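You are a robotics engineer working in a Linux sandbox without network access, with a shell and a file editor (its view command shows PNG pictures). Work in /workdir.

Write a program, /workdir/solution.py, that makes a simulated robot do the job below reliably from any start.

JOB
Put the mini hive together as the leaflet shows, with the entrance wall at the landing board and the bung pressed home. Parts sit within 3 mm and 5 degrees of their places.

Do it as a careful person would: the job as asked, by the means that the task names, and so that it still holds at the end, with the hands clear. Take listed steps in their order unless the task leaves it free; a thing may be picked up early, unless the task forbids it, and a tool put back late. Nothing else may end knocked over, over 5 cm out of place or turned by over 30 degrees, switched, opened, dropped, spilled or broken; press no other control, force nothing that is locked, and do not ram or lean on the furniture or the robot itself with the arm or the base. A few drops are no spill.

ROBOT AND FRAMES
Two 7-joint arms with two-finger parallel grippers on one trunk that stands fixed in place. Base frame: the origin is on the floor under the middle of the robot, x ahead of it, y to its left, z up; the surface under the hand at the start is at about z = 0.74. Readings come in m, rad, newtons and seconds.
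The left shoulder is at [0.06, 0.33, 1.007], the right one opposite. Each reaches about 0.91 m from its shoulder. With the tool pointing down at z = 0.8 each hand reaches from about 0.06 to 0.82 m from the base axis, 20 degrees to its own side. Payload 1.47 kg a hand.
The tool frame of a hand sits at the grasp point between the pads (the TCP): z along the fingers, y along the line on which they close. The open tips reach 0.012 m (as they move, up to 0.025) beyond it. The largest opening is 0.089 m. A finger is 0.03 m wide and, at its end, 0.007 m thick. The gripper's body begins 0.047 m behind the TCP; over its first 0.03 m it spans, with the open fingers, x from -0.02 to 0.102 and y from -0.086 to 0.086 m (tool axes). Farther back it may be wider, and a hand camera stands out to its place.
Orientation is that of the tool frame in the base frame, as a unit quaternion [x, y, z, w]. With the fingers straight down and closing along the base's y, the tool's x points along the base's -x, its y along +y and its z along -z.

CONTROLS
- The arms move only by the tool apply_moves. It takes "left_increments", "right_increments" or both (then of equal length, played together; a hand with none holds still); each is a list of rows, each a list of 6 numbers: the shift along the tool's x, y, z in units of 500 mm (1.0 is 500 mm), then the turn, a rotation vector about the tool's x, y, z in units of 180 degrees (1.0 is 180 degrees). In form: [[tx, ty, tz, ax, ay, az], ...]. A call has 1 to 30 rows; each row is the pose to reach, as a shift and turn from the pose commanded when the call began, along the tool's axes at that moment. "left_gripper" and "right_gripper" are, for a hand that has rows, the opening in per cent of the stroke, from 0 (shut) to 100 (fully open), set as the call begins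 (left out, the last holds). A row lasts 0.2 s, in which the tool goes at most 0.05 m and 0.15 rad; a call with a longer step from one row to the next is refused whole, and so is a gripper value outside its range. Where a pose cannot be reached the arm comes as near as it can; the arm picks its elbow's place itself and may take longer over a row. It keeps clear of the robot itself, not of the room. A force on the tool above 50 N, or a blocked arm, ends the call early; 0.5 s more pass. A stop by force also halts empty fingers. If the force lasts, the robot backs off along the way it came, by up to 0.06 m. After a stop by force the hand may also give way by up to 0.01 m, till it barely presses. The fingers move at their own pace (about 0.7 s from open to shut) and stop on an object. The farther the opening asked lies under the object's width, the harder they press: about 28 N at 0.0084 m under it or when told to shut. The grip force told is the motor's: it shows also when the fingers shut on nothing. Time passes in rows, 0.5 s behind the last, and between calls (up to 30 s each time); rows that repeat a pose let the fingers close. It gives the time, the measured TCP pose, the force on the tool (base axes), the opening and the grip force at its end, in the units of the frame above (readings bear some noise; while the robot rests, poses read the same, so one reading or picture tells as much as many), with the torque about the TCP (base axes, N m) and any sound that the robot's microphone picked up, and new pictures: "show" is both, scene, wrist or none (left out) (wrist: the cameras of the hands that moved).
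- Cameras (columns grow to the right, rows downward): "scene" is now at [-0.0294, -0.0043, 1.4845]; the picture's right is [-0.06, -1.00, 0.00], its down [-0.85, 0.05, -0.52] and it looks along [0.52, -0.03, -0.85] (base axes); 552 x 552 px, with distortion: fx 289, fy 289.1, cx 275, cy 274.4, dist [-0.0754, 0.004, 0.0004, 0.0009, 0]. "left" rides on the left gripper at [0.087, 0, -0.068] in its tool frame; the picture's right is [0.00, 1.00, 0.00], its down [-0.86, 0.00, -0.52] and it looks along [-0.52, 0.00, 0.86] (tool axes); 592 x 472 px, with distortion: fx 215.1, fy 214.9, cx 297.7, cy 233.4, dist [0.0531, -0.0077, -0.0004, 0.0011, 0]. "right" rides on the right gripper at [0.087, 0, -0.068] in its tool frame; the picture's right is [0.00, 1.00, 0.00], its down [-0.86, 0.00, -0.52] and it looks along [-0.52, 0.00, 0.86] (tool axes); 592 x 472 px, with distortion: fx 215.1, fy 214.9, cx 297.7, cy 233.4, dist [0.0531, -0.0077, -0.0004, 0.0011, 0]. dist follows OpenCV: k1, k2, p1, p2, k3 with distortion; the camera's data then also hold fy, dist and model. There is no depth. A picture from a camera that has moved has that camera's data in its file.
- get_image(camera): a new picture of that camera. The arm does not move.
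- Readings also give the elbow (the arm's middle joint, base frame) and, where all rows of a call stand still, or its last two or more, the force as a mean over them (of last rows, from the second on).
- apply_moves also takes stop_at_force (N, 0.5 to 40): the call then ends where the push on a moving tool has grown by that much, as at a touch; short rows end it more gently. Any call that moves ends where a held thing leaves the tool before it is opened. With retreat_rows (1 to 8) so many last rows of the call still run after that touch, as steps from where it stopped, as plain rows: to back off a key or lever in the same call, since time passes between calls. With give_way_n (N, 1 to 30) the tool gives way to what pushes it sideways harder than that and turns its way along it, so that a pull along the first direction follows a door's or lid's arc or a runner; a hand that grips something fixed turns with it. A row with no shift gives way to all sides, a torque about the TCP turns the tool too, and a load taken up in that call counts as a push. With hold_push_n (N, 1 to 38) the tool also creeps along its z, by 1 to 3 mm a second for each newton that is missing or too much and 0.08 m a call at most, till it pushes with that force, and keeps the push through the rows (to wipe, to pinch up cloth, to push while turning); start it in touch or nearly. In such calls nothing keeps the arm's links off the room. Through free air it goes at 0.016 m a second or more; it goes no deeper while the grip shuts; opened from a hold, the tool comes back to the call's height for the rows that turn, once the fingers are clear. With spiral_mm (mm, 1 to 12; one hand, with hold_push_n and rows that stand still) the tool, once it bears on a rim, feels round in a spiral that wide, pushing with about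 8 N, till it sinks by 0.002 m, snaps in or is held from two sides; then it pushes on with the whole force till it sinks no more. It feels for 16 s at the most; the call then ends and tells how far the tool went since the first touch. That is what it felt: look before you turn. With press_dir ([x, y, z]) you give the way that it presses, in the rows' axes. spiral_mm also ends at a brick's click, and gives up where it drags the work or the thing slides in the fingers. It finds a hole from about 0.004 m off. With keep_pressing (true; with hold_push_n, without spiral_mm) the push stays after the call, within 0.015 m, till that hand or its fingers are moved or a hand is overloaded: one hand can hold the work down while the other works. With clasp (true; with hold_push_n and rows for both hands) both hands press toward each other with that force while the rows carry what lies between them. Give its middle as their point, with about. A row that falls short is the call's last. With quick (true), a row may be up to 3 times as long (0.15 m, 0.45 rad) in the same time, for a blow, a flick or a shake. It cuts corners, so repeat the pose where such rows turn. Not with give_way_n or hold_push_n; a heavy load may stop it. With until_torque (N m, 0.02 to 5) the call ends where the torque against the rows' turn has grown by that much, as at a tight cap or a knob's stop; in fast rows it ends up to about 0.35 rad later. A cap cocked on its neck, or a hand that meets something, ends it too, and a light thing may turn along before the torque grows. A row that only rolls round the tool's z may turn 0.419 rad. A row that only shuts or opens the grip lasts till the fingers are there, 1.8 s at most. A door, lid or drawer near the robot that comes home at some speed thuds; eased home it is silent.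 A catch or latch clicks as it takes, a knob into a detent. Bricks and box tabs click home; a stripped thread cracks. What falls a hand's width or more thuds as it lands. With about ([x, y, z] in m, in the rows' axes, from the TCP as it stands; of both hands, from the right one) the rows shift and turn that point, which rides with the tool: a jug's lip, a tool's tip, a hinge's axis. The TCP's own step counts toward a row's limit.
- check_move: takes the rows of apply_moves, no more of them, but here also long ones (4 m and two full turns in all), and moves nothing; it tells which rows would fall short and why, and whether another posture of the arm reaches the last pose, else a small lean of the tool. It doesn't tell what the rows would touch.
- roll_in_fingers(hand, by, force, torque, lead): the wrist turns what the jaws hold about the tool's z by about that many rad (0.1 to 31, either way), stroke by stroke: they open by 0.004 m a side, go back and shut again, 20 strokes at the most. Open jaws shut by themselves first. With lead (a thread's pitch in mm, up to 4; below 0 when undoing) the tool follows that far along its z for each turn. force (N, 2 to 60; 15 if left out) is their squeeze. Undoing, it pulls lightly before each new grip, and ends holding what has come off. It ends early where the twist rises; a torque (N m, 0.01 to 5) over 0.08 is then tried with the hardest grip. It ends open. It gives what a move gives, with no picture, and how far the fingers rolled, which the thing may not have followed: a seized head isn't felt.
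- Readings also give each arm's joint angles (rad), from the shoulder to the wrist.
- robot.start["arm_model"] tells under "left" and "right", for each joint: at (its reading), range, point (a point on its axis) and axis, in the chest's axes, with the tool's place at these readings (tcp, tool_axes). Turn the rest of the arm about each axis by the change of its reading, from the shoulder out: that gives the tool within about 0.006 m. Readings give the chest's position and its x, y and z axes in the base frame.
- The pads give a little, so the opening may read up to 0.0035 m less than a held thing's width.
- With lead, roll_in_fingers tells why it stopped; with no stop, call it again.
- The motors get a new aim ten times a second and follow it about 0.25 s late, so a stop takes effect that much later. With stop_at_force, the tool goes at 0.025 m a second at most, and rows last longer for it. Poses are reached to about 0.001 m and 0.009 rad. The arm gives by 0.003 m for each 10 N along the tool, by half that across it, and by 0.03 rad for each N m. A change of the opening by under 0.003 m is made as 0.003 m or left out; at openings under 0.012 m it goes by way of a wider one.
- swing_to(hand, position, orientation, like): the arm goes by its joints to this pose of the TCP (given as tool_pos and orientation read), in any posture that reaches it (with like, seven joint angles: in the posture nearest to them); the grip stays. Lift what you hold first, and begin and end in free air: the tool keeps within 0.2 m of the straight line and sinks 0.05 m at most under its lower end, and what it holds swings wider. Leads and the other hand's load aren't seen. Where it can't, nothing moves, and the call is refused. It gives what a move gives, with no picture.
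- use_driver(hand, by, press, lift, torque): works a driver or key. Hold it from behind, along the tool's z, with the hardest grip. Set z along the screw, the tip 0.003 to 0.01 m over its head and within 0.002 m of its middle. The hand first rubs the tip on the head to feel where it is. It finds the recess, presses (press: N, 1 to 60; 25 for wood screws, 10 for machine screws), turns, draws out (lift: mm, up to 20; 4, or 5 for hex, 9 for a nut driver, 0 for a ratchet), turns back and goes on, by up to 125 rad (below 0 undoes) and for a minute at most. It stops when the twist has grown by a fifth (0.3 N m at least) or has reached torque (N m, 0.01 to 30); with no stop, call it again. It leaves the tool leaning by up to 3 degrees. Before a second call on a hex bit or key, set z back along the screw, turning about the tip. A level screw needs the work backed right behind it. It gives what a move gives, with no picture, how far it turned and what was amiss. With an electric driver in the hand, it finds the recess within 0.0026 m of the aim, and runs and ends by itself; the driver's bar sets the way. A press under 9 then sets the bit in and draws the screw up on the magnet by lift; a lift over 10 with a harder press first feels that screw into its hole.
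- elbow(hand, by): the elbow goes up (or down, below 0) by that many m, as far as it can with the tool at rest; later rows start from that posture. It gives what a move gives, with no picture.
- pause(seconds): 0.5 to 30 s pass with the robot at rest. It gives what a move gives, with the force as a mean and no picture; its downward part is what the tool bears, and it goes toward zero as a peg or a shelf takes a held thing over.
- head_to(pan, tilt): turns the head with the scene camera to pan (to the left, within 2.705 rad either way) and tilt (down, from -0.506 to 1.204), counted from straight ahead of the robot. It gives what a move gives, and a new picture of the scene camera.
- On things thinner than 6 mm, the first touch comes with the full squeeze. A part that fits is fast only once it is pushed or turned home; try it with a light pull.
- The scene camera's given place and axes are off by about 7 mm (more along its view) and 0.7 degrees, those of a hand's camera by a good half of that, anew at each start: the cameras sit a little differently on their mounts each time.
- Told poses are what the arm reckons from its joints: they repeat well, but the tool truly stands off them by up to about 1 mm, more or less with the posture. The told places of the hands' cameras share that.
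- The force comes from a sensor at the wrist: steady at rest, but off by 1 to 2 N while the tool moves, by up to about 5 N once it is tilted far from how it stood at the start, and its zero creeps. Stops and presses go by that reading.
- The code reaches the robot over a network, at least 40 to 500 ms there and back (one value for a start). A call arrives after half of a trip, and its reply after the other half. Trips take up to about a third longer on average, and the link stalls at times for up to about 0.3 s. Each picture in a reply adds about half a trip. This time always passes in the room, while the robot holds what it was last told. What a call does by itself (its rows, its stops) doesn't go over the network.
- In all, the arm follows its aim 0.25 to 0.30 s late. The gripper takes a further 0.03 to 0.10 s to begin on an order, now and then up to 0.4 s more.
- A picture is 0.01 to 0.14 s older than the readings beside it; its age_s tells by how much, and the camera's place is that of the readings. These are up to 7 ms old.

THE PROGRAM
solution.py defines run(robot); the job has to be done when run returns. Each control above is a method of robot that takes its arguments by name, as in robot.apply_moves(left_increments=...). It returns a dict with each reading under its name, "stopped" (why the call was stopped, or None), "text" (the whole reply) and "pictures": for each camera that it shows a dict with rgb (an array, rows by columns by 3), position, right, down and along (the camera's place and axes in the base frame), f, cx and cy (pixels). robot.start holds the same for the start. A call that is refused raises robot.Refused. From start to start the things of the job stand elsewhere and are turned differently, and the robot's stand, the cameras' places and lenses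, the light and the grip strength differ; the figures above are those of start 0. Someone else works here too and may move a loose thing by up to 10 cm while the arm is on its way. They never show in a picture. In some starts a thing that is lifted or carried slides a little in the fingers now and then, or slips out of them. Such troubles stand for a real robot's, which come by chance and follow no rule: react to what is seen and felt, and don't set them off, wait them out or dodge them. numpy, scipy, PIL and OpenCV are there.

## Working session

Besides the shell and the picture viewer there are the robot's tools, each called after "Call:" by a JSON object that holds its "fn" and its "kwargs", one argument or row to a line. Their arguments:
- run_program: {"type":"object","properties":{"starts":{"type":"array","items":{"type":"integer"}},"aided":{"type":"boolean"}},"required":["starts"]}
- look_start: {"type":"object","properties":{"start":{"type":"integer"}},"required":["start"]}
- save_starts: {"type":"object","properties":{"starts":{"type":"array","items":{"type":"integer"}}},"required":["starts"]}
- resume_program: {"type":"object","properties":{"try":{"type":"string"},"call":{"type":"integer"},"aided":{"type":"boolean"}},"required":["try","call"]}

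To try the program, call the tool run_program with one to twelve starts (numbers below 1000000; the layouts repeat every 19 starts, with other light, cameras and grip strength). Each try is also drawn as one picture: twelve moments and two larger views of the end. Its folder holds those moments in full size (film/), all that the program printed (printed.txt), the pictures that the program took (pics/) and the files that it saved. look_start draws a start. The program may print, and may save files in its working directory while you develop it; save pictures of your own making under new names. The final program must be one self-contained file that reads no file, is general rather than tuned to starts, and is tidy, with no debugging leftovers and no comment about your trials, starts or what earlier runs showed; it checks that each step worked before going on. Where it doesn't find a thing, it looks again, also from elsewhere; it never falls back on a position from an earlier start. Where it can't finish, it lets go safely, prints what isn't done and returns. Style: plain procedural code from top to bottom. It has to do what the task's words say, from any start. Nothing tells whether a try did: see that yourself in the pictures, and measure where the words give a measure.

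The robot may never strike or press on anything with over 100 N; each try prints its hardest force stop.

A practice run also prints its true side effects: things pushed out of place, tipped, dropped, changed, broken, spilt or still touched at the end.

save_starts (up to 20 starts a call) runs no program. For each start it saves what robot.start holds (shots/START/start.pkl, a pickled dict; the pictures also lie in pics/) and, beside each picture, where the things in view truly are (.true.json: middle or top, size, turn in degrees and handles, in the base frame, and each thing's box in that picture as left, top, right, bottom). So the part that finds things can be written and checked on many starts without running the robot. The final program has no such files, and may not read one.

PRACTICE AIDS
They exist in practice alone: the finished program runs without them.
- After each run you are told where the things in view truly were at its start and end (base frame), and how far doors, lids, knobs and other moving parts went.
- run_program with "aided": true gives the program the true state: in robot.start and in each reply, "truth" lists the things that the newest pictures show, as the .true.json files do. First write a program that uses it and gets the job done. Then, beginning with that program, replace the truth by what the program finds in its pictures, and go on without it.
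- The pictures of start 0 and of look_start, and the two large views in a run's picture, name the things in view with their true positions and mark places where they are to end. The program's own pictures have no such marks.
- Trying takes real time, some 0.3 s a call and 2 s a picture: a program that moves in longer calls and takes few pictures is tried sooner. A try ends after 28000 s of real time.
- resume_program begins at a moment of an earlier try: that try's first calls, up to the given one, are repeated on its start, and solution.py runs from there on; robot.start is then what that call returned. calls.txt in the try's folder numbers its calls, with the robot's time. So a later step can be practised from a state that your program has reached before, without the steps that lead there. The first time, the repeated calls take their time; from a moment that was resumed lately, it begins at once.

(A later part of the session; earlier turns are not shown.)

```bash
cd /workdir; cp dev/solution_028_clean.py solution.py; cat src/a_geometry.py src/b_kit.py
```

```text
"""Put the mini hive together in the leaflet's order.

Every part is known as a set of convex solids. The program finds the parts by fitting the edges of
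these models to its pictures, plans each grasp for reach and clearance, lines the held part up with
the hive by sight, sets it in by feel and looks again before it goes on.

Shapes are written in mm, everything else is in m, rad and N. Poses are 4 x 4 matrices.
"""
import contextlib
import itertools

import cv2
import numpy as np
from scipy.linalg import block_diag
from scipy.spatial import ConvexHull
from scipy.spatial.transform import Rotation

MM = 0.001
DEG = np.pi / 180
X, Y, Z = np.eye(3)


# ---------------------------------------------------------------- poses

def shift(x=0.0, y=0.0, z=0.0):
    pose = np.eye(4)
    pose[:3, 3] = x, y, z
    return pose


def turn(rotvec):
    pose = np.eye(4)
    pose[:3, :3] = Rotation.from_rotvec(rotvec).as_matrix()
    return pose


def twist_pose(twist):
    return shift(*twist[:3]) @ turn(twist[3:])


def twist_between(a, b):
    """The shift and turn from pose a to pose b, in a's axes."""
    step = np.linalg.inv(a) @ b
    return np.r_[step[:3, 3], Rotation.from_matrix(step[:3, :3]).as_rotvec()]


def pose_errors(starts, ends):
    """The shifts and turns from many poses to as many others, along and about the base's axes."""
    turns = Rotation.from_matrix(ends[:, :3, :3] @ starts[:, :3, :3].transpose(0, 2, 1)).as_rotvec()
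    return np.c_[ends[:, :3, 3] - starts[:, :3, 3], turns]


def error_between(a, b):
    return pose_errors(a[None], b[None])[0]


def swivels(start, ends):
    """The angles by which many poses are turned from one."""
    return np.linalg.norm(pose_errors(np.tile(start, (len(ends), 1, 1)), ends)[:, 3:], axis=1)


def apart(a, b, mm, degrees):
    errors = error_between(a, b)
    return np.linalg.norm(errors[:3]) > mm * MM or np.linalg.norm(errors[3:]) > degrees * DEG


def nudged(pose, errors):
    """The pose shifted along the base's axes, and turned about them on the spot."""
    out = turn(errors[3:]) @ pose
    out[:3, 3] = pose[:3, 3] + errors[:3]
    return out


def placed(pose, points):
    return points @ pose[:3, :3].T + pose[:3, 3]


def raised(pose, height):
    return shift(z=height) @ pose


def at_height(pose, height):
    return raised(pose, height - pose[2, 3])


def upright(pose, height):
    """The pose without its tilt, at this height."""
    return shift(*pose[:2, 3], height) @ turn(Z * np.arctan2(pose[1, 0], pose[0, 0]))


def tilted(pose):
    return pose[2, 2] < np.cos(1.5 * DEG)


def unit(v):
    return v / np.maximum(np.linalg.norm(v, axis=-1, keepdims=True), 1e-12)


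def doubt(mm, degrees, pivot=np.eye(4)):
    """How far a pose may be off along and about the axes of a pivot on it, as an inverse covariance."""
    back = pivot[:3, :3].T
    lever = np.block([[back, back @ np.cross(np.eye(3), pivot[:3, 3]).T], [np.zeros((3, 3)), back]])
    sizes = np.r_[np.broadcast_to(mm, 3) * MM, np.broadcast_to(degrees, 3) * DEG]
    return lever.T @ np.diag(1 / sizes ** 2) @ lever


# ---------------------------------------------------------------- solids and shapes

def solid(corners, plain=False):
    """A convex solid. A plain one hides and blocks things, but its edges are not looked for."""
    corners = np.array(corners, float) * MM
    planes = np.unique(ConvexHull(corners).equations.round(7) + 0.0, axis=0)
    return {"corners": corners, "planes": planes, "plain": plain}


def box(xs, ys, zs, plain=False):
    return solid(list(itertools.product(xs, ys, zs)), plain)


def both(half):
    return -half, half


def drum(rings):
    """A body of revolution from (radius, height) pairs."""
    angles = np.arange(24) * 15 * DEG
    return solid([(r * np.cos(a), r * np.sin(a), z) for r, z in rings for a in angles])


def corners_of(solids):
    return np.concatenate([s["corners"] for s in solids])


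def gap_to(solids, points):
    """Roughly the distance of each point from the solids; below 0 inside."""
    columns = points.reshape(-1, 3).T
    gaps = np.min([(s["planes"][:, :3] @ columns + s["planes"][:, 3:]).max(0) for s in solids], axis=0)
    return gaps.reshape(points.shape[:-1])


def edges_of(body, spacing):
    """Rows of point, direction and the two face normals along a solid's edges."""
    planes, corners = body["planes"], body["corners"]
    on_plane = abs(corners @ planes[:, :3].T + planes[:, 3]) < 1e-6
    rows = []
    for i, j in itertools.combinations(range(len(planes)), 2):
        ends = corners[on_plane[:, i] & on_plane[:, j]]
        if len(ends) == 2:
            count = int(np.ceil(np.linalg.norm(ends[1] - ends[0]) / spacing))
            for part in (np.arange(count) + 0.5) / count:
                rows.append([ends[0] + part * (ends[1] - ends[0]), unit(ends[1] - ends[0]), planes[i, :3], planes[j, :3]])
    return np.array(rows)


def shape(solids, marks=()):
    """Solids with the edges that a picture can show: outer ones, and the rims of marks and holes."""
    edges = [edges_of(s, 2.5 * MM) for s in solids if not s["plain"]]
    edges = np.concatenate(edges) if edges else np.zeros((0, 4, 3))
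    point, first, second = edges[:, 0], edges[:, 2], edges[:, 3]
    into_first = unit(first * (first * second).sum(1, keepdims=True) - second)
    into_second = unit(second * (first * second).sum(1, keepdims=True) - first)
    keep = np.ones(len(edges), bool)
    if len(edges):
        for probe in (first + into_first, second + into_second):
            keep &= gap_to(solids, point + 0.15 * MM * probe) > 0
    rows = [edges[keep]]
    for outline, normal in marks:
        outline = np.array(outline, float) * MM
        for a, b in zip(outline, np.roll(outline, -1, axis=0)):
            count = int(np.ceil(np.linalg.norm(b - a) / (2.5 * MM)))
            rows.append([[a + (k + 0.5) / count * (b - a), unit(b - a), normal, normal] for k in range(count)])
    corners = corners_of(solids)
    return {"solids": solids, "edges": np.concatenate(rows), "low": corners.min(0), "high": corners.max(0)}


# ---------------------------------------------------------------- the kit
# Each part stands on z = 0 of its own frame, turned as it sits in the hive: x points from the
# landing board to the back wall.

def board_shape():
    """The work board with the rails of its holders and of the floor's jig."""
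    rails = [box((-130, -120), (2, 78), (0, 11))]
    for s in (-1, 1):
        rails += [box((x + 5.6 * s, x + 14 * s), ys, (0, 16)) for x in (50, 130) for ys in ((165, 195), (275, 305))]
        rails += [box((50, 130), (y + 5.6 * s, y + 14 * s), (0, 16)) for y in (361, 413)]
        rails += [box((-125, -65), (y + 12 * s, y + 18 * s), (0, 10)) for y in range(181, 406, 56)]
        rails += [box((20, 120), (104.5 * s, 114 * s), (0, 8)), box((70 + 74.5 * s, 70 + 82 * s), both(70), (0, 8))]
    return shape([box(both(180), both(440), (-10, 0))] + [{**rail, "plain": True} for rail in rails])


def floor_shape():
    solids = [box(both(73.8), both(103.8), (0, 22)), box((-112, -73.8), both(54.7), (12, 22))]
    for sx, sy in itertools.product((-1, 1), repeat=2):
        for xs, ys in (((67.6, 73.8), (80.2, 103.8)), ((50.2, 67.6), (97.6, 103.8)),
                       ((56.4, 67.6), (86.4, 97.6)), ((50.2, 56.4), (80.2, 86.4))):
            solids.append(box(sx * np.array(xs), sy * np.array(ys), (22, 127)))
    for sy in (-1, 1):
        for xs, ys in (((-84.6, -81.6), (28.6, 39.6)), ((-76.6, -73.6), (28.6, 39.6)), ((-81.6, -76.6), (35.8, 39.6))):
            solids.append(box(xs, sy * np.array(ys), (22, 40)))
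    return shape(solids)


def long_wall_shape(inward):
    notch = 14 if inward > 0 else 0
    solids = [box(both(5), both(85.6), (notch, 105)), box((5 * inward, 13 * inward), both(78.5), (79, 90))]
    solids += [box(both(5), (25.5 * sy, 85.6 * sy), (0, notch)) for sy in (-1, 1) if notch]
    for low, high in ((8.8, 23.2), (40.8, 55.2), (72.8, 78.5)):
        for sy in (-1, 1):
            base = itertools.product((5 * inward, 13 * inward), (sy * low, sy * high), (90, 94))
            top = itertools.product((7.5 * inward, 10.5 * inward), (sy * (low + 2.5), sy * (high - 2.5)), (98,))
            solids.append(solid([*base, *top], plain=True))
    badge = [(-5, 24 * np.cos(a), 62 + 24 * np.sin(a)) for a in np.arange(6) * 60 * DEG]
    return shape(solids, [(badge, -X)] if inward > 0 else [])


def gate_shape():
    teeth = [box(both(2), (low * sy, high * sy), (0, 8)) for low, high in ((4, 8), (16, 20), (27, 35)) for sy in (-1, 1)]
    return shape([box(both(2), both(35), (8, 40))] + teeth)


def frame_shape():
    solids = [box(both(55.8), both(8), (82, 94)), box(both(38), both(2), (6, 82), plain=True),
              box(both(38), both(8), (0, 6), plain=True)]
    return shape(solids + [box((38 * sx, 44 * sx), both(10), (0, 82)) for sx in (-1, 1)])


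def feeder_shape():
    slots = [([(8 * sx, -4, 94), (36 * sx, -4, 94), (36 * sx, 4, 94), (8 * sx, 4, 94)], Z) for sx in (-1, 1)]
    return shape([box(both(55.8), both(8), (82, 94)), box(both(44), both(11), (0, 82))], slots)


def crown_shape():
    battens = [box(both(66.3), (42.4 * sy, 56 * sy), (8, 22)) for sy in (-1, 1)]
    hole = [(13.4 * np.cos(a), 13.4 * np.sin(a), 8) for a in np.arange(24) * 15 * DEG]
    return shape([box(both(72.4), both(102.4), (0, 8))] + battens, [(hole, Z)])


def roof_shape():
    slopes = [(x, y, z) for x, z in ((-85, 39), (-85, 41.5), (0, 68), (85, 41.5), (85, 39)) for y in both(118)]
    return shape([box(both(82.8), both(112.8), (0, 39)), solid(slopes), box(both(8), both(117.8), (64, 82))])


SHAPES = {
    "board": board_shape(),
    "hive floor": floor_shape(),
    "entrance wall": long_wall_shape(1),
    "plain long wall": long_wall_shape(-1),
    "short wall": shape([box(both(55.6), both(5), (0, 105))]),
    "entrance gate": gate_shape(),
    "wax frame": frame_shape(),
    "frame feeder": feeder_shape(),
    "crown board": crown_shape(),
    "cork bung": shape([drum(((18, 6.7), (18, 17.5), (16.5, 19))), drum(((11.7, 0), (13, 6.7)))]),
    "hive roof": roof_shape(),
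}

# name: kind, its holder on the work board (None for loose things), its place on the hive floor
PARTS = {
    "entrance wall": ("entrance wall", (50, 235), (-62, 0, 22)),
    "plain long wall": ("plain long wall", (130, 235), (62, 0, 22)),
    "first short wall": ("short wall", (90, 361), (0, -92, 22)),
    "second short wall": ("short wall", (90, 413), (0, 92, 22)),
    "entrance gate": ("entrance gate", (-125, 40), (-78.7, 0, 22)),
    "first wax frame": ("wax frame", (-95, 405), (0, 64, 30)),
    "second wax frame": ("wax frame", (-95, 349), (0, 32, 30)),
    "third wax frame": ("wax frame", (-95, 293), (0, 0, 30)),
    "fourth wax frame": ("wax frame", (-95, 237), (0, -32, 30)),
    "frame feeder": ("frame feeder", (-95, 181), (0, -64, 30)),
    "crown board": ("crown board", None, (0, 0, 127)),
    "cork bung": ("cork bung", None, (0, 0, 128.5)),
    "hive roof": ("hive roof", None, (0, 0, 115)),
}
COVERS = ("hive roof", "crown board", "cork bung")
# kind: the least and greatest hue and the least vividness of its paint, and the middle and half size of what is painted
YELLOW, GREEN = (28, 52, 0.86), (60, 160, 0.4)
PAINTS = {
    "entrance wall": (YELLOW, (0, 0, 52.5), (5, 85.6, 52.5)),
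    "plain long wall": (YELLOW, (0, 0, 52.5), (5, 85.6, 52.5)),
    "short wall": (YELLOW, (0, 0, 52.5), (55.6, 5, 52.5)),
    "entrance gate": (GREEN, (0, 0, 21), (2, 35, 19)),
    "wax frame": (YELLOW, (0, 0, 44), (37, 2, 37)),
    "frame feeder": (GREEN, (0, 0, 47), (45, 11, 47)),
}
JIG = shift(0.07, 0, 0)
TABLE_HEIGHT = 0.74
# The table and the work board on it, in the board's frame.
GROUND = [box((-220, 600), both(520), (-80, -10)), box(both(180), both(440), (-80, 0))]


# ---------------------------------------------------------------- the gripper, in the tool frame

FULL_OPENING = 0.0888
CAMERA_SPOT, CAMERA_SLANT = np.array([0.087, 0, -0.068]), 31


def tip_reach(opening):
    """How far the fingertips stand beyond the TCP; they swing on links of 55 mm."""
    return np.sqrt(0.055 ** 2 - (opening / 2 - 0.0089) ** 2) - 0.030


def gripper_solids(opening):
    half, tip = opening / 2 / MM, tip_reach(opening) / MM
    shell = [(x, y, z) for xs, z in (((-23, 25), -46), ((-30, 37), -56), ((-38, 40), -160)) for x in xs for y in both(53)]
    solids = [solid(shell), box((-59, -30), both(19), (-123, -82))]
    for s in (-1, 1):
        link = [(x, s * (half + y), tip - z) for x in both(16) for y, z in ((0, 40), (19, 42), (19, 75), (0, 75))]
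        elbow = [(x, s * (half + y), tip - z) for x in both(8) for y, z in ((15, 42), (53, 66), (45, 85), (10, 70))]
        solids += [box(both(16), (s * half, s * (half + 7)), (tip - 40, tip)),
                   box(both(9), (s * half, s * (half + 13.5)), (tip - 45, tip - 10)), solid(link), solid(elbow)]
    return solids


CAMERA_BODY = [box((72, 112), both(16), (-100, -60)), box((35, 90), both(8), (-125, -85))]
WRIST_BODY = [box(both(45), both(45), (-250, -160))]
```

```bash
cd /workdir; cat src/e_plan.py
```

```text
# ---------------------------------------------------------------- planning

HANDS = ("left", "right")
SIDE = {"left": 1, "right": -1}
OTHER = {"left": "right", "right": "left"}

# Space that the arms keep out of, in the work board's frame: the table, and what is beside and behind it.
ROOM = [GROUND[0], box((-10, 600), (-560, -490), (-10, 1200)), box((540, 600), both(560), (-10, 1200)),
        solid([(x, y, z) for x, z in ((210, -10), (210, 120), (310, 280), (600, 280), (600, -10)) for y in (-520, 110)]),
        box((225, 600), (285, 520), (-10, 65))]
KIT_SPACE = [box((-160, 180), (-410, 430), (0, 130))]
# The same for the robot's neck, in the base frame, and for the foot of an arm, counted from its shoulder.
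NECK = [box((-200, 20), both(50), (0, 1560))]
FOOT = [drum(((125, -310), (125, -110), (85, 90)))]


def arm_chain(job, hand, angles):
    """For many postures at once: the tool's pose, and a point and the axis of every joint."""
    model = job["arms"][hand]
    frame = np.tile(job["chest"], (len(angles), 1, 1))
    points, axes = [], []
    for k, (point, axis) in enumerate(zip(np.array(model["point"]), unit(np.array(model["axis"])))):
        points.append(frame[:, :3, :3] @ point + frame[:, :3, 3])
        axes.append(frame[:, :3, :3] @ axis)
        step = np.tile(np.eye(4), (len(angles), 1, 1))
        step[:, :3, :3] = Rotation.from_rotvec(np.outer(angles[:, k] - model["at"][k], axis)).as_matrix()
        step[:, :3, 3] = point - step[:, :3, :3] @ point
        frame = frame @ step
    tool = shift(*model["tcp"])
    tool[:3, :3] = Rotation.from_matrix(np.array(model["tool_axes"]).T).as_matrix()
    return frame @ tool, np.stack(points, 1), np.stack(axes, 1)


def shoulder_of(job, hand):
    return placed(job["chest"], np.array(job["arms"][hand]["point"][0]))


def follow(job, hand, angles, goals, rounds):
    """Bring postures to the goals by the least joint motion, as the arm itself does."""
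    for _ in range(rounds):
        tools, points, axes = arm_chain(job, hand, angles)
        slopes = np.concatenate([np.cross(axes, tools[:, None, :3, 3] - points), axes], 2)
        square = slopes.transpose(0, 2, 1) @ slopes + 2e-5 * np.eye(6)
        step = (slopes @ np.linalg.solve(square, pose_errors(tools, goals)[..., None]))[..., 0]
        angles = angles + step / np.maximum(1, abs(step).max(1, keepdims=True) / 0.3)
    return angles


def postures_for(job, hand, goals):
    """Elbow-up postures for each goal, with the elbow swung to several sides. Also gives each one's goal."""
    swings = (-0.6, -0.2, 0.2, 0.6)
    index = np.repeat(np.arange(len(goals)), len(swings))
    model, swing = job["arms"][hand], np.tile(swings, len(goals))
    toward = goals[index, :3, 3] - 0.25 * goals[index, :3, 2] - shoulder_of(job, hand)
    sense = np.sign(model["axis"][0][2])
    angles = np.zeros((len(index), 7)) + (0, 0.3, 0, 1.7, 0, 1.2, 0)
    angles[:, 0], angles[:, 2] = sense * np.arctan2(toward[:, 1], toward[:, 0]) + 1.5 * swing, -1.5 * swing
    tools, _, axes = arm_chain(job, hand, angles)
    wanted = goals[index, :3, 0]
    angles[:, 6] = np.arctan2((np.cross(tools[:, :3, 0], wanted) * axes[:, 6]).sum(1), (tools[:, :3, 0] * wanted).sum(1))
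    angles = follow(job, hand, angles, goals[index], 20)
    angles[:, ::2] = (angles[:, ::2] + np.pi) % (2 * np.pi) - np.pi
    return angles, index


def on_board(job, points):
    return placed(np.linalg.inv(job["world"]["things"]["board"]["pose"]), points)


def room_gap(job, hand, points):
    """How far each point is from the room, the trunk and the other arm."""
    tool, joints, _ = (v[0] for v in arm_chain(job, OTHER[hand], np.array([job["reading"][OTHER[hand] + "_joint angles"]])))
    bones = [joints[0], joints[3], joints[5], placed(tool, -0.1 * Z), placed(tool, CAMERA_SPOT), placed(tool, -0.03 * Z)]
    arm = np.concatenate([np.linspace(a, b, 6) for a, b in zip(bones, bones[1:])])
    to_arm = np.linalg.norm(points[..., None, :] - arm, axis=-1).min(-1) - 0.07
    to_foot = gap_to(FOOT, points - shoulder_of(job, OTHER[hand]))
    return np.min([gap_to(ROOM, on_board(job, points)), gap_to(NECK, points), to_arm, to_foot], axis=0)


def strain(job, hand, angles, goals=None):
    """How awkward each posture is: near a joint's end, stretched, twisted, with a low elbow or close to the room.

    With goals, the tool has to be there; without, it has to be well above the kit.
    """
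    tools, points, axes = arm_chain(job, hand, angles)
    ranges = np.array(job["arms"][hand]["range"])
    play = np.minimum(angles - ranges[:, 0], ranges[:, 1] - angles).min(1)
    elbow, wrist = points[:, 3], points[:, 5]
    bend = wrist + axes[:, 4] * ((elbow - wrist) * axes[:, 4]).sum(1, keepdims=True)
    links = np.stack([elbow, wrist] + [bend + k * (wrist - bend) for k in (0.1, 0.3, 0.5, 0.75)], 1)
    gap = np.minimum(room_gap(job, hand, links), gap_to(KIT_SPACE, on_board(job, links))).min(1) - 0.06
    body = np.stack([tools[:, :3] @ (x, 0, z, 1) for x, z in ((0.09, -0.08), (0, -0.1), (0, -0.17), (0, 0))], 1)
    cost = ((0.5 - play).clip(0) / 0.25) ** 2 + ((1.15 - angles[:, 3]).clip(0) / 0.2) ** 2
    cost += ((0.08 - gap).clip(0) / 0.04) ** 2 + ((points[:, 0, 2] + 0.15 - elbow[:, 2]).clip(0) / 0.1) ** 2
    cost += ((abs(angles[:, [0, 2]]).max(1) - 1.9).clip(0) / 0.25) ** 2
    barred = (play < 0.12) | (angles[:, 3] < 0.55) | (gap < 0.015)
    barred |= np.minimum(room_gap(job, hand, body), gap_to(FOOT, body - shoulder_of(job, hand)))[:, :3].min(1) < 0.04
    if goals is None:
        barred |= np.minimum(room_gap(job, hand, body), gap_to(KIT_SPACE, on_board(job, body))).min(1) < 0.05
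    else:
        barred |= abs(pose_errors(tools, goals)).max(1) > 0.002
    return np.where(barred, np.inf, cost)


def between(a, b, part):
    """The poses that lie this part of the way from poses a to poses b."""
    errors, out = pose_errors(a, b) * part, a.copy()
    out[:, :3, 3] += errors[:, :3]
    out[:, :3, :3] = Rotation.from_rotvec(errors[:, 3:]).as_matrix() @ a[:, :3, :3]
    return out


def rehearse(job, hand, angles, cost, starts, ends):
    """Follow straight legs in thought; gives the postures at their ends and the worst strain so far."""
    angles, cost, live = angles.copy(), cost.copy(), np.isfinite(cost)
    if live.any():
        count = int((abs(pose_errors(starts[live], ends[live])) / np.repeat((0.05, 0.2), 3)).max()) + 1
        for k in range(1, count + 1):
            goals = between(starts[live], ends[live], k / count)
            angles[live] = follow(job, hand, angles[live], goals, 4)
            cost[live] = np.maximum(cost[live], strain(job, hand, angles[live], goals))
    return angles, cost


def best_route(job, hand, routes, extra):
    """Of routes of tool poses with extra costs: the best one's cost, its index and its first posture.

    The posture is None where the tool can glide straight to the route's beginning.
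    """
    now, count = np.array(job["reading"][hand + "_joint angles"]), len(routes)
    here = np.tile(job["aim"][hand], (count, 1, 1))
    glided, glide_cost = rehearse(job, hand, np.tile(now, (count, 1)), np.zeros(count), here, routes[:, 0])
    swung, index = postures_for(job, hand, routes[:, 0])
    swing_cost = strain(job, hand, swung, routes[index, 0])
    for part in np.arange(0.1, 1, 0.1):
        swing_cost[np.isinf(strain(job, hand, now + part * (swung - now)))] = np.inf
    first, cost, index = np.r_[glided, swung], np.r_[glide_cost, swing_cost], np.r_[np.arange(count), index]
    angles = first
    for leg in range(1, routes.shape[1]):
        angles, cost = rehearse(job, hand, angles, cost, routes[index, leg - 1], routes[index, leg])
    cost += np.asarray(extra)[index] + 0.15 * np.linalg.norm(first - now, axis=1) + 1.5 * (np.arange(len(first)) >= count)
    best = cost.argmin()
    return cost[best], index[best], first[best] if best >= count else None


def hand_points(opening):
    solids = gripper_solids(opening) + CAMERA_BODY + WRIST_BODY
    return np.concatenate([edges_of(s, 9 * MM)[:, 0] for s in solids] + [corners_of(solids)])


def hand_gaps(tools, opening, bodies):
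    """How far the gripper stays from the bodies at each of these tool poses, up to 20 mm."""
    points = np.einsum("nij,pj->npi", tools[:, :3, :3], hand_points(opening)) + tools[:, None, :3, 3]
    gaps = np.full(points.shape[:2], 0.02)
    for solids, pose in bodies:
        local = placed(np.linalg.inv(pose), points)
        corners = corners_of(solids)
        near = ((local > corners.min(0) - 0.02) & (local < corners.max(0) + 0.02)).all(-1)
        gaps[near] = np.minimum(gaps[near], gap_to(solids, local[near]))
    return gaps.min(1)


def pinch(tip, inward, across, lean, width):
    """The tool's pose with its fingertips at tip (mm), closing along across and leaning about that line from inward."""
    fingers = Rotation.from_rotvec(across * lean).apply(inward)
    tool = shift(*(np.array(tip) * MM - tip_reach(width) * fingers))
    tool[:3, :3] = np.array([np.cross(across, fingers), across, fingers]).T
    return tool


# A hold is the middle of an edge, the way into the part from there, the line on which the fingers close,
# the width there, how deep the fingers may go, and how far off the middle they may go when they lean (mm).
HOLDS = {
    "entrance wall": [((4, 0, 105), -Z, X, 18, (36, 29), (0, 25, 50))],
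    "plain long wall": [((-4, 0, 105), -Z, X, 18, (36, 29), (0, 25, 50))],
    "short wall": [((0, 0, 105), -Z, Y, 10, (34, 25), (0, 15, 28))],
    "wax frame": [((0, 0, 94), -Z, Y, 16, (22, 15), (0, 12, 22))],
    "frame feeder": [((0, 0, 94), -Z, Y, 16, (11,), (0, 12, 22))],
    "crown board": [((0, 49.2 * s, 22), -Z, Y, 14, (12,), (0,)) for s in (-1, 1)],
    "hive roof": [((0, 0, 82), -Z, X, 16, (15,), (0,))],
}
# Holds that serve only to stand a fallen part up again: at its ends, its ledge, its bars or its ears.
EARS = [((62.5 * s, 8 * t, 88), -t * Y, Z, 12, (13,), ()) for s in (-1, 1) for t in (-1, 1)]
SPARE_HOLDS = {
    "short wall": [((55.6 * s, 0, 60), -s * X, Y, 10, (34,), (0, 20)) for s in (-1, 1)],
    "entrance gate": [((2 * s, y, 20), -s * X, Z, 40, (3.2,), (0,)) for s in (-1, 1) for y in (-18, 0, 18)],
    "wax frame": [((41 * s, 10 * t, 48), -t * Y, X, 6, (7,), (0, -12)) for s in (-1, 1) for t in (-1, 1)]
    + [((44 * s, 0, 45), -s * X, Y, 20, (24,), (0,)) for s in (-1, 1)] + EARS,
    "frame feeder": [((44 * s, 0, 45), -s * X, Y, 22, (28,), (0,)) for s in (-1, 1)] + EARS,
}
# The edges under which a finger can go when a wall lies flat.
SHALLOW = (14, 10, 7, 5)
SCOOPS = {"short wall": [((0, 0, 52.5) + out * (55.6, 0, 52.5), -out, Y, 10, SHALLOW, (0, 15, 30)) for out in (X, -X, Z, -Z)]}
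for wall, ledge, beside_notch in (("entrance wall", 1, (45, 60)), ("plain long wall", -1, (0, 20, 40, 60))):
    SPARE_HOLDS[wall] = [((13 * ledge, y, 88.5), -ledge * X, Z, 19, (7,), (0,)) for y in range(-48, 49, 16)]
    SPARE_HOLDS[wall] += [((0, 85.6 * s, 40), -s * Y, X, 10, (34,), (0,)) for s in (-1, 1)]
    SCOOPS[wall] = [((4 * ledge, 0, z), -Z, X, 18, depths, (0, 20, 40)) for z, depths in ((105, (22, 18)), (96, (14, 10, 7)))]
    SCOOPS[wall] += [((0, 0, 0), Z, X, 10, SHALLOW, beside_notch)]
    SCOOPS[wall] += [((0, 85.6 * s, 38), -s * Y, X, 10, SHALLOW, (0, 20)) for s in (-1, 1)]


def new_grip(cost, tool, out, width):
    """The tool's pose on a part, its way out from there, the width between the pads and their gape on the way in."""
    return {"cost": cost, "tool": tool, "first": tool, "out": shift(*0.045 * out @ tool[:3, :3]), "width": width,
            "gape": min(width + 0.014, 0.086)}


def grips_at(holds):
    grips, leans = [], (0, 12, -12, 24, -24, 34, -34, 43, -43, 51, -51, 58, -58, 65, -65)
    for edge, inward, across, width, depths, offsets in holds:
        for lean, sense, deep, offset in itertools.product(leans if offsets else (0,), (-1, 1), depths, offsets or (0,)):
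            if lean or not offset:
                tip = edge + offset * np.sign(lean) * np.cross(inward, across) + (deep - 16 * np.sin(abs(lean) * DEG)) * inward
                cost = (lean / 20) ** 2 + (offset / 18) ** 2 + 0.1 * (depths[0] - deep)
                grips.append(new_grip(cost, pinch(tip, inward, sense * across, sense * lean * DEG, width * MM), -inward, width * MM))
    return grips


def grips_for(kind, pose):
    """The grips with which a part that lies at this pose can be set into the hive."""
    grips = grips_at(HOLDS.get(kind, []))
    if kind == "entrance gate":
        if abs(pose[2, 0]) > 0.7:
            grips += grips_at([((2 * s, 0, 22), -s * X, Y, 70, (3.2,), (0, -8)) for s in (-1, 1)])
        for lean, side in itertools.product(np.array((16, 22, 30, 38, 46)) * DEG, (-1, 1)):
            tip = np.array([side * (7.5 - 16 * np.cos(lean)), 0, 24 + 13 * np.tan(lean) - 16 * np.sin(lean)])
            grips.append(new_grip((lean / DEG - 26) ** 2 / 100, pinch(tip, -Z, side * Y, -lean, 0.07), Z, 70 * MM))
    elif kind == "cork bung":
        level = unit(np.cross(Z, pose[2, :3]))
        lines = (level, -level) if pose[2, 2] < np.cos(10 * DEG) else [turn(Z * a * DEG)[:3, 0] for a in range(0, 360, 45)]
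        for across, lean, deep in itertools.product(lines, np.arange(-56, 57, 14) * DEG, (11, 8.5)):
            uphill = -np.sign(lean) * turn(across * lean)[:3, :3] @ np.cross(across, Z)
            tip = (19 - deep + 5 * np.sin(abs(lean))) * Z + 10 * uphill
            grips.append(new_grip(5 * lean ** 2 + 0.8 * (11 - deep), pinch(tip, -Z, across, lean, 0.036), pose[2, :3], 0.036))
    return grips


def scoops(kind, pose):
    """Grips for a wall that lies flat: the tool comes in aslant at first, with one finger under an edge.

    As the wall is lifted, it swings into line with the fingers.
    """
    grips = []
    for edge, inward, across, width, depths, offsets in SCOOPS.get(kind, []):
        down = across * -np.sign(pose[2, :3] @ across)
        along, gape = np.cross(inward, down), width + 30
        for offset, slant, deep, sense in itertools.product(np.union1d(offsets, np.negative(offsets)), (20, 30, 38, 46, 54), depths, (-1, 1)):
            spot, tilt = edge + offset * along, turn(along * slant * DEG)[:3, :3]
            tip = spot + width / 2 * down + tilt @ ((deep - 1) * inward + (2 - gape / 2) * down)
            tool = pinch(spot + deep * inward, inward, sense * down, 0, width * MM)
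            grip = new_grip((slant / 30) ** 2 + (offset / 25) ** 2 + 0.5 * (depths[0] - deep), tool, -inward, width * MM)
            if kind == "short wall" and inward[2] > 0:
                grip["tool"] = shift(z=0.105) @ turn(X * np.pi) @ tool
            grips.append({**grip, "first": pinch(tip, tilt @ inward, tilt @ down * sense, 0, gape * MM), "gape": gape * MM})
    return [grip for grip in grips if abs(pose[2, :3] @ grip["tool"][:3, 1]) > 0.5]


def seats_of(world, name):
    """Where a part belongs, and the poses in which it fits there just as well."""
    kind, _, place = PARTS[name]
    seat = world["things"]["hive floor"]["pose"] @ shift(*np.array(place) * MM)
    if kind == "cork bung":
        seat = world["things"]["crown board"]["pose"] @ shift(z=1.5 * MM)
        return [seat @ turn(Z * a * DEG) for a in range(0, 360, 45)]
    return [seat] if "wall" in kind and kind != "short wall" else [seat, seat @ turn(Z * np.pi)]


def seat_near(world, name, pose):
    seats = np.array(seats_of(world, name))
    return seats[swivels(pose, seats).argmin()]


def carry_height(name):
    """The height over the board at which a part's foot clears all that is on its way."""
    return {"entrance gate": 0.06, "cork bung": 0.169, "hive roof": 0.169}.get(name, 0.147)


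def travel_height(job):
    """The height over the board at which an empty hand moves about; it is greater once the roof is due."""
    return 0.27 if "cork bung" in job["done"] else 0.22


def at_least(world, pose, height):
    """The pose, raised if need be to this height over the board."""
    return raised(pose, max(world["things"]["board"]["pose"][2, 3] + height - pose[2, 3], 0))


def lift_height(world, name, grip, goal):
    """The TCP's height at which a part can be turned and carried from where it lies to over its goal."""
    part, board = world["things"][name], world["things"]["board"]["pose"]
    x, y = twist_between(board, part["pose"])[:2]
    clear = carry_height(name) if x < -0.04 and abs(y) < 0.07 and goal[2, 2] > 0.99 else max(carry_height(name), 0.147)
    start, corners = part["pose"] @ grip["first"], placed(np.linalg.inv(grip["tool"]), corners_of(part["shape"]["solids"]))
    drop = -min((corners @ tool[2, :3]).min() for tool in (start, goal @ grip["tool"]))
    return max(board[2, 3] + clear + drop + 0.025 * tilted(part["pose"]), start[2, 3] + 0.04)


def way_gaps(world, name, tools, outs, opening):
    """How far the gripper stays from all else at these poses on a part, and on its ways out from there and then up."""
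    bodies, ends = bodies_of(world, [name]) + [(ROOM, world["things"]["board"]["pose"])], tools @ outs
    gaps = hand_gaps(tools, opening, bodies)
    for poses in ((tools + ends) / 2, ends, raised(ends, 0.04), raised(ends, 0.08)):
        aslant = ((ends - tools)[:, 2, 3] < 0.044) & (gaps > 0)
        gaps[aslant] = np.minimum(gaps[aslant], hand_gaps(poses[aslant], opening, bodies) + 0.002)
    return gaps


def stacked(grips, key):
    return np.array([grip[key] for grip in grips])


def free_grips(world, name, grips):
    """Of grips with one gape, those that have room where the part lies, each with that room."""
    part, firsts = world["things"][name], stacked(grips, "first")
    itself = [(part["shape"]["solids"], np.eye(4))]
    rooms = np.min([way_gaps(world, name, part["pose"] @ firsts, stacked(grips, "out"), grips[0]["gape"]),
                    hand_gaps(firsts, grips[0]["gape"], itself) + 0.003,
                    hand_gaps(stacked(grips, "tool"), grips[0]["width"] + 0.008, itself) + 0.003], axis=0)
    return [{**grip, "room": room} for grip, room in zip(grips, rooms) if room > 0.0005]


def plan_move(job, name, hand, grips, goals, extra):
    """Choose among free grips of one width, goals with extra costs, and the arm's postures. None if there is no way."""
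    world, lies = job["world"], job["world"]["things"][name]["pose"]
    if not grips:
        return None
    tools, (g, k) = stacked(grips, "tool"), np.nonzero(np.ones((len(grips), len(goals))))
    wrists = on_board(job, np.einsum("nij,nj->ni", goals[k, :3], (tools @ (0, 0, -0.25, 1))[g]))
    chosen = np.random.default_rng(0).permutation(np.flatnonzero(gap_to(KIT_SPACE + ROOM, wrists) > 0.04))[:1000]
    g, k = g[chosen], k[chosen]
    gaps = np.minimum(stacked(grips, "room")[g], way_gaps(world, name, goals[k] @ tools[g], stacked(grips, "out")[g], grips[0]["width"]))
    g, k, gaps = g[gaps > 0.0005], k[gaps > 0.0005], gaps[gaps > 0.0005]
    if not len(g):
        return None
    routes = []
    for grip, goal in zip(np.array(grips)[g], goals[k]):
        start, end, height = lies @ grip["first"], goal @ grip["tool"], lift_height(world, name, grip, goal)
        routes.append([at_least(world, start @ grip["out"], travel_height(job)), start, at_height(start, height),
                       at_height(end, height), end, at_least(world, end @ grip["out"], travel_height(job))])
    routes = np.array(routes)
    costs = stacked(grips, "cost")[g] + extra[k] + ((0.008 - gaps).clip(0) / 0.004) ** 2
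    for balked in job["balked"]:
        offsets = (routes[:, 1] - balked)[:, :3]
        costs += 12 * (np.linalg.norm(offsets[..., 3], axis=1) < 0.012) * (np.linalg.norm(offsets[..., 2], axis=1) < 0.25)
    cost, best, posture = best_route(job, hand, routes, costs)
    plan = {**grips[g[best]], "cost": cost, "hand": hand, "posture": posture, "entry": routes[best, 0],
            "lift": routes[best, 2, 2, 3], "goal": goals[k[best]]}
    return plan if np.isfinite(cost) else None


def plan_setting_in(job, name, hand):
    world = job["world"]
    lies, seats = world["things"][name]["pose"], np.array(seats_of(world, name))
    turns = swivels(lies, seats)
    handy = (turns < max(100 * DEG, turns.min() + 0.2)) | tilted(lies)
    return plan_move(job, name, hand, free_grips(world, name, grips_for(PARTS[name][0], lies)), seats[handy], turns[handy] ** 2)


def free_rests(world, name):
    """The poses in which a part can stand on a free patch of the board. A wall may do so on any edge; the gate lies flat."""
    board, body, sides = world["things"]["board"]["pose"], world["things"][name]["shape"], [np.eye(4)]
    if name == "entrance gate":
        sides = [shift(z=0.002) @ turn(s * Y * np.pi / 2) for s in (-1, 1)]
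    elif "wall" in name:
        half = np.array(PAINTS[PARTS[name][0]][2]) * MM
        turns = [turn(np.eye(3)[half.argmin()] * k * np.pi / 2) for k in range(4)]
        sides = [shift(z=abs(side[2, :3]) @ half) @ side @ shift(z=-half[2]) for side in turns]
    spots = np.array([shift(*spot) for spot in grid((0.16, 0.42, 0), 0.02)])
    rests = np.concatenate([spots @ turn(Z * a * DEG) @ side for a in range(0, 360, 30) for side in sides])
    points = np.einsum("nij,pj->npi", rests[:, :3, :3], body["edges"][::8, 0]) + rests[:, None, :3, 3]
    free = (abs(points[..., :2]) < (0.175, 0.435)).all((1, 2))
    for rail in SHAPES["board"]["solids"][1:]:
        free[free] = gap_to([rail], points[free]).min(1) > 0.005
    for solids, pose in bodies_of(world, ("board", name)):
        free[free] = gap_to(solids, placed(np.linalg.inv(pose) @ board, points[free])).min(1) > 0.03
    return board @ rests[free]


def plan_standing_up(job, name, hand, tries=24):
    """Plan to put a part down on the board in such a way that this hand can then set it in, or at least turn it further."""
    world, kind, part = job["world"], PARTS[name][0], job["world"]["things"][name]
    lies, rests = part["pose"], free_rests(world, name)
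    if lies[2, 2] < -0.99:
        rests = rests[rests[:, 2, 2] > -0.99]
    grips = grips_for(kind, lies) + [{**grip, "out": shift(z=-0.045)} for grip in grips_at(SPARE_HOLDS.get(kind, []))]
    grips += scoops(kind, lies)
    groups = [free_grips(world, name, [grip for grip in grips if grip["gape"] == gape]) for gape in set(stacked(grips, "gape"))]
    extra = np.linalg.norm((rests - lies)[:, :3, 3], axis=1) / 0.1 + swivels(lies, rests) ** 2
    extra += np.min([swivels(seat, rests) for seat in seats_of(world, name)], axis=0) ** 2 + 8 * (1 - rests[:, 2, 2])
    extra += 10 * (rests[:, :2, 2] * unit(rests[:, :2, 3] - shoulder_of(job, hand)[:2])).sum(1).clip(0) * ("wall" in kind)
    for _ in range(tries):
        plan = min(filter(None, [plan_move(job, name, hand, group, rests, extra) for group in groups]), key=lambda plan: plan["cost"], default=None)
        if not plan:
            break
        part["pose"], upside_down = plan["goal"], plan["goal"][2, 2] < -0.99
        onward, part["pose"] = plan_standing_up(job, name, hand, 3) if upside_down else plan_setting_in(job, name, hand), lies
        if onward and (upside_down or onward["cost"] < 18):
            return plan
        unlike = (np.linalg.norm((rests - plan["goal"])[:, :3, 3], axis=1) > 0.06) | (swivels(plan["goal"], rests) > 0.3 + 0.3 * ("wall" in kind))
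        rests, extra = rests[unlike], extra[unlike]
    return None
```

```bash
cd /workdir; cat src/f_motion.py src/g_look.py
```

```text
# ---------------------------------------------------------------- moving

class Mishap(Exception):
    """A step went wrong."""


def tool_of(job, hand):
    tool = shift(*job["reading"][hand + "_tool_pos"])
    tool[:3, :3] = Rotation.from_quat(job["reading"][hand + "_orientation"]).as_matrix()
    return tool


def opening_of(job, hand):
    return job["reading"][hand + "_gripper_width"]


def move(job, hand, poses, **options):
    """Take the tool through these poses, a row each. Returns why it stopped early, or None."""
    for k in range(0, len(poses), 30):
        rows = [(twist_between(job["aim"][hand], p) / np.repeat((0.5, np.pi), 3)).tolist() for p in poses[k:k + 30]]
        job["reading"] = job["robot"].apply_moves(**{hand + "_increments": rows}, **options)
        job["snapped"] |= "snap" in job["reading"]["text"]
        # Rows count from the commanded pose, which is not told: it is the last row, unless the tool stands clearly off that.
        last = poses[k:k + 30][-1]
        errors = error_between(last, tool_of(job, hand))
        job["aim"][hand] = nudged(last, errors * (abs(errors) > np.repeat((0.8 * MM, 0.45 * DEG), 3)))
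        if job["reading"]["stopped"]:
            return job["reading"]["stopped"]
    return None


def line(start, end, step, turn_step=0.12):
    """Poses along a straight line, after start and up to end."""
    errors = error_between(start, end)
    count = int(max(np.linalg.norm(errors[:3]) / step, np.linalg.norm(errors[3:]) / turn_step) - 1e-6) + 1
    return [between(start[None], end[None], k / count)[0] for k in range(1, count + 1)]


def reach_for(job, hand, goal, step=0.04, via=None):
    """Go straight to a pose, or by way of another, with nothing in the way. False if the arm falls short."""
    start = job["aim"][hand]
    poses = line(start, goal, step) if via is None else line(start, via, step) + line(via, goal, step)
    stopped = move(job, hand, poses)
    if not stopped and apart(job["aim"][hand], goal, 1.6, 0.8):
        stopped = move(job, hand, line(job["aim"][hand], goal, step))
    if stopped:
        raise Mishap(f"the {hand} hand was {stopped}")
    return not apart(job["aim"][hand], goal, 7, 3)


def glide(job, hand, goal, step=0.04, via=None):
    if not reach_for(job, hand, goal, step, via):
        raise Mishap(f"the {hand} arm falls short of its goal")


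def set_fingers(job, hand, opening):
    move(job, hand, [job["aim"][hand]], **{hand + "_gripper": float(np.clip(100 * opening / FULL_OPENING, 0, 100))})


def feel(job, hand, goal, step, force):
    """Go straight to a pose, or till the hand feels that force. True at a touch."""
    return move(job, hand, line(job["aim"][hand], goal, step), stop_at_force=force) is not None


def lower(job, hand, height, step, force):
    return feel(job, hand, at_height(job["aim"][hand], height), step, force)


def settle(job, hand, goal, point, length, mm):
    """Bring a point that rides with the tool, and a line of this length through it, within mm of their goal.

    The arm makes no step under about 1 mm or half a degree, but each detour leaves a new small error.
    """
    aim = goal
    for _ in range(8):
        errors = error_between(tool_of(job, hand) @ shift(*point), goal @ shift(*point))
        wrong = abs(errors) * (1, 1, 0, 0, 0, length / 2) > np.array((1, 1, 1, 1, 1, 0.75)) * mm * MM
        if not wrong.any():
            break
        aim = nudged(aim, 0.5 * errors * wrong)
        glide(job, hand, aim, via=nudged(aim, np.sign(errors) * wrong * np.repeat((2.4 * MM, 1.1 * DEG), 3)))


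def rise(job, hand):
    above = at_least(job["world"], job["aim"][hand], travel_height(job))
    if apart(job["aim"][hand], above, 3, 1):
        reach_for(job, hand, above)


def travel(job, hand, goal, posture):
    """Go through free air: straight, or by the joints where a posture is given. False if the arm cannot."""
    if posture is None:
        return reach_for(job, hand, goal)
    orientation = Rotation.from_matrix(goal[:3, :3]).as_quat().tolist()
    try:
        job["reading"] = job["robot"].swing_to(hand=hand, position=goal[:3, 3].tolist(), orientation=orientation, like=posture.tolist())
    except job["robot"].Refused:
        return False
    job["aim"][hand] = tool_of(job, hand)
    if job["reading"]["stopped"]:
        raise Mishap(f"the {hand} arm was stopped: {job['reading']['stopped']}")
    return True


def travel_to_one_of(job, hand, goals, extra):
    """Go to the handiest of these poses, all well above the kit. False if none can be reached."""
    extra = np.array(extra, float)
    for _ in range(4):
        cost, k, posture = best_route(job, hand, np.array(goals)[:, None], extra)
        if np.isfinite(cost) and travel(job, hand, goals[k], posture):
            return True
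        extra[k] = np.inf
    return False


def park(job, hand):
    """Bring a hand out of the other's way and out of the head camera's view."""
    if job["post"][hand] != "parked":
        rise(job, hand)
        spot = shift(0.22, 0.47 * SIDE[hand], 1.08) @ turn(Y * np.pi)
        if not travel_to_one_of(job, hand, [spot @ turn(Z * k * 45 * DEG) for k in range(8)], np.zeros(8)):
            raise Mishap(f"the {hand} hand finds no way to its parking place")
        job["post"][hand] = "parked"


def watch(job, hand):
    """Post a hand where its camera sees the hive and the space over it from the side, or else park it."""
    if job["post"][hand] != "watching":
        rise(job, hand)
        hive, side, goals, extra = job["world"]["things"]["hive floor"]["pose"], SIDE[hand], [], []
        for bearing, distance, (lean, spin) in itertools.product((42, 52, 62), (0.35, 0.39), ((20, 50), (30, 45), (40, 55), (50, 30))):
            goals.append(hive @ turn(-Z * side * bearing * DEG) @ shift(x=-distance, z=0.3) @ turn(Y * (180 - lean) * DEG)
                         @ turn(-Z * side * spin * DEG) @ shift(*-CAMERA_SPOT))
            extra.append(((bearing - 48) / 12) ** 2 + 30 * distance)
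        if travel_to_one_of(job, hand, goals, extra):
            set_fingers(job, hand, 0)
            job["post"][hand] = "watching"
        else:
            park(job, hand)


def take_turn(job, hand, wait=park):
    """Give the space over the board to this hand."""
    wait(job, OTHER[hand])
    job["post"][hand] = "working"
    rise(job, hand)


# ---------------------------------------------------------------- looking about

# Views for the left hand, mirrored for the right: the spot on the board, the heading and the slant.
SURVEY = ((0.03, 0.05, -30, 48), (-0.06, 0.16, 0, 10), (0.02, 0.24, 35, 31), (-0.03, 0.1, 95, 20),
          (0.05, 0.05, 60, 31), (0, 0.1, 10, 31), (0.05, 0, -60, 20))


def look(job, camera):
    hands = [(gripper_solids(opening_of(job, hand)) + CAMERA_BODY * (hand != camera), tool_of(job, hand)) for hand in HANDS]
    view = new_view(job["robot"].get_image(camera=camera)["pictures"][camera], camera, hands)
    if camera in HANDS:
        # Counted from the tool's reading, what is seen lies where the tool will find it.
        view["told"][:3, 3] = placed(tool_of(job, camera), CAMERA_SPOT)
    return view


def face(job, hand, target, heading, slant):
    """Turn a hand's camera on a point from about this heading and slant (degrees). False if that is out of reach."""
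    goals, extra = [], []
    for more_heading, more_slant, back in itertools.product((0, -25, 25, -50, 50), (0, -14, 14), (0, 0.05)):
        tool = turn(Z * (heading + more_heading) * DEG) @ turn(Y * (180 + CAMERA_SLANT - slant - more_slant) * DEG)
        sight = tool[:3, :3] @ turn(-Y * CAMERA_SLANT * DEG)[:3, 2]
        lens = tool[:3, :3] @ CAMERA_SPOT
        height = job["world"]["things"]["board"]["pose"][2, 3] + travel_height(job) + lens[2] - target[2]
        tool[:3, 3] = target + sight * height / sight[2] - lens - back * X
        goals.append(tool)
        extra.append((more_heading / 20) ** 2 + (more_slant / 10) ** 2 + 20 * back)
    return travel_to_one_of(job, hand, goals, extra)


def look_at(job, hand, target, heading, slant):
    return look(job, hand) if face(job, hand, target, heading, slant) else None


def find_kit(job):
    """Find the work board roughly, with the head camera."""
    world = {"mount": job["world"]["mount"], "things": {"kit": {"shape": packed_kit()}}}
    poses = [shift(0.5, 0, TABLE_HEIGHT + 0.01) @ turn(Z * a * DEG) for a in range(-30, 31, 3)]
    view = new_view(job["reading"]["pictures"]["scene"], "scene")
    for pan, tilt in ((0, 1.0), (-0.3, 0.9), (0.3, 0.9), (0, 0.7)):
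        if borne_out(search(world, [view], "kit", poses, grid((0.24, 0.36, 0), 0.008), doubt(10, (1, 1, 3))), 0.68):
            return world
        for hand in HANDS:
            glide(job, hand, shift(0.22, 0.47 * SIDE[hand], 1.08) @ turn(Y * np.pi))
        job["reading"] = job["robot"].head_to(pan=pan, tilt=tilt)
        view = look(job, "scene")
    raise Mishap("the kit is not to be seen")


def survey(job):
    """Find the kit, and from several views of it how each hand's camera sits on its mount."""
    world, kit_world = job["world"], find_kit(job)
    kit, views = kit_world["things"]["kit"], []
    kit["pose"] = upright(kit["pose"], TABLE_HEIGHT + 0.01)
    world["things"]["board"] = {"shape": SHAPES["board"], "pose": kit["pose"]}
    for hand in ("right", "left"):
        take_turn(job, hand)
        side, seen = SIDE[hand], 0
        for x, y, heading, slant in SURVEY:
            view = seen < 4 and look_at(job, hand, placed(kit["pose"], np.array([x, y * side, 0.05])), heading * side, slant)
            if not view:
                continue
            known, reach = kit["pose"], 0.02 if views else 0.036
            rating = search(kit_world, [view], "kit", [known @ turn(Z * a * DEG) for a in (-2, 0, 2)], grid((reach, reach, 0.016), 0.004), doubt(10, 1.5), 3, 3)
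            if borne_out(rating, 0.68):
                known = known if views else kit["pose"]
                view["own"] = np.linalg.inv(view["told"]) @ known @ np.linalg.inv(kit["pose"]) @ view["told"]
                views.append(view)
                seen += 1
            kit["pose"] = known
        if seen < 3:
            raise Mishap(f"the {hand} hand's camera does not show the kit")
    fit(kit_world, views, {"kit": doubt(10, 1.5)}, (3, 3, 3), HANDS, [(view, doubt(0.5, 0.07)) for view in views])
    world["things"]["board"]["pose"] = board = upright(kit["pose"], kit["pose"][2, 3])
    world["things"]["hive floor"] = {"shape": SHAPES["hive floor"], "pose": board @ JIG}
    for name, (kind, holder, _) in PARTS.items():
        if holder:
            world["things"][name] = {"shape": SHAPES[kind], "pose": board @ shift(*np.array(holder) * MM)}
    for name in COVERS:
        world["things"][name] = {"shape": SHAPES[name], "pose": board}
        if not borne_out(locate(world, views[1::2], name, board, (0.24, 0.5, 0))):
            find_again(job, name, board)


def locate(world, views, name, spot, reach):
    """Search the pictures for a loose part that rests within reach of a spot; returns how well it fits."""
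    board = world["things"]["board"]["pose"]
    rest = upright(spot, board[2, 3])
    if name == "cork bung":
        poses = [raised(rest, -0.003)] + [raised(rest, 0.007) @ turn(Z * a * DEG) @ turn(Y * tilt * DEG) @ shift(z=-0.0095)
                                          for tilt in (40, 80) for a in range(0, 360, 45)]
        step, firm = 0.005, doubt(8, (20, 20, 1), shift(z=0.01))
    else:
        poses = [rest @ turn(Z * a * DEG) for a in range(0, 360 if len(seats_of(world, name)) == 1 else 180, 5)]
        step, firm = 0.008, doubt((8, 8, 3), (2, 2, 5))
    shifts, size = grid(reach, step), world["things"][name]["shape"]["high"][:2].min()
    shifts = shifts[gap_to(ROOM[:1], placed(np.linalg.inv(board), rest[:3, 3] + shifts)) < 0.015]
    for solids, pose in bodies_of(world, ("board", name)):
        shifts = shifts[gap_to(solids, placed(np.linalg.inv(pose), rest[:3, 3] + 5 * MM * Z + shifts)) > max(size - 0.01, 0.015)]
    rating = search(world, views, name, poses, shifts, firm, 3)
    return find_bung_tilt(world, views) if name == "cork bung" else rating


def find_bung_tilt(world, views):
    """The bung's outline hardly shows its tilt: try many about its middle, and favour those in which it can rest."""
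    bung, middle, results = world["things"]["cork bung"], shift(z=0.0095), []
    spot, corners = shift(*(bung["pose"] @ middle)[:3, 3]), corners_of(bung["shape"]["solids"])
    ground, back = SHAPES["board"]["solids"] + ROOM, np.linalg.inv(world["things"]["board"]["pose"])
    for tilt, heading in [(0, 0), *itertools.product((15, 30, 45, 60, 85), range(0, 360, 45))]:
        bung["pose"] = spot @ turn(Z * heading * DEG) @ turn(Y * tilt * DEG) @ np.linalg.inv(middle)
        share, amount = fit(world, views, {"cork bung": doubt(3, (10, 10, 1) if tilt else 0.1, middle)})["cork bung"]
        afloat = abs(gap_to(ground, placed(back @ bung["pose"], corners)).min())
        results.append(((share - 20 * afloat + 0.04 * (tilt == 0), amount), bung["pose"]))
    rating, bung["pose"] = max(results, key=lambda r: r[0])
    return rating


def find_again(job, name, rested):
    """Look for a part from several sides: around where it was last, then all over the board."""
    world, part = job["world"], job["world"]["things"][name]
    board, last = world["things"]["board"]["pose"], part["pose"]
    for spot, reach in [(upright(last, board[2, 3]), 0.15)] + [(board @ shift(y=y), 0.24) for y in (-0.28, 0, 0.28)]:
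        hand = "left" if spot[1, 3] > 0 else "right"
        take_turn(job, hand)
        set_fingers(job, hand, FULL_OPENING)
        views = list(filter(None, [look_at(job, hand, spot[:3, 3], *angles) for angles in ((0, 12), (-50, 28), (50, 28))]))
        if views and PARTS[name][0] not in PAINTS:
            if borne_out(locate(world, views, name, spot, (reach, reach, 0)), 0.55 if name == "cork bung" else 0.72):
                return
        if views and name != "cork bung" and borne_out(search_tumbled(world, views, name, rested, spot, reach), 0.66, 30):
            return
    part["pose"] = last
    raise Mishap(f"the {name} is not to be seen")
```

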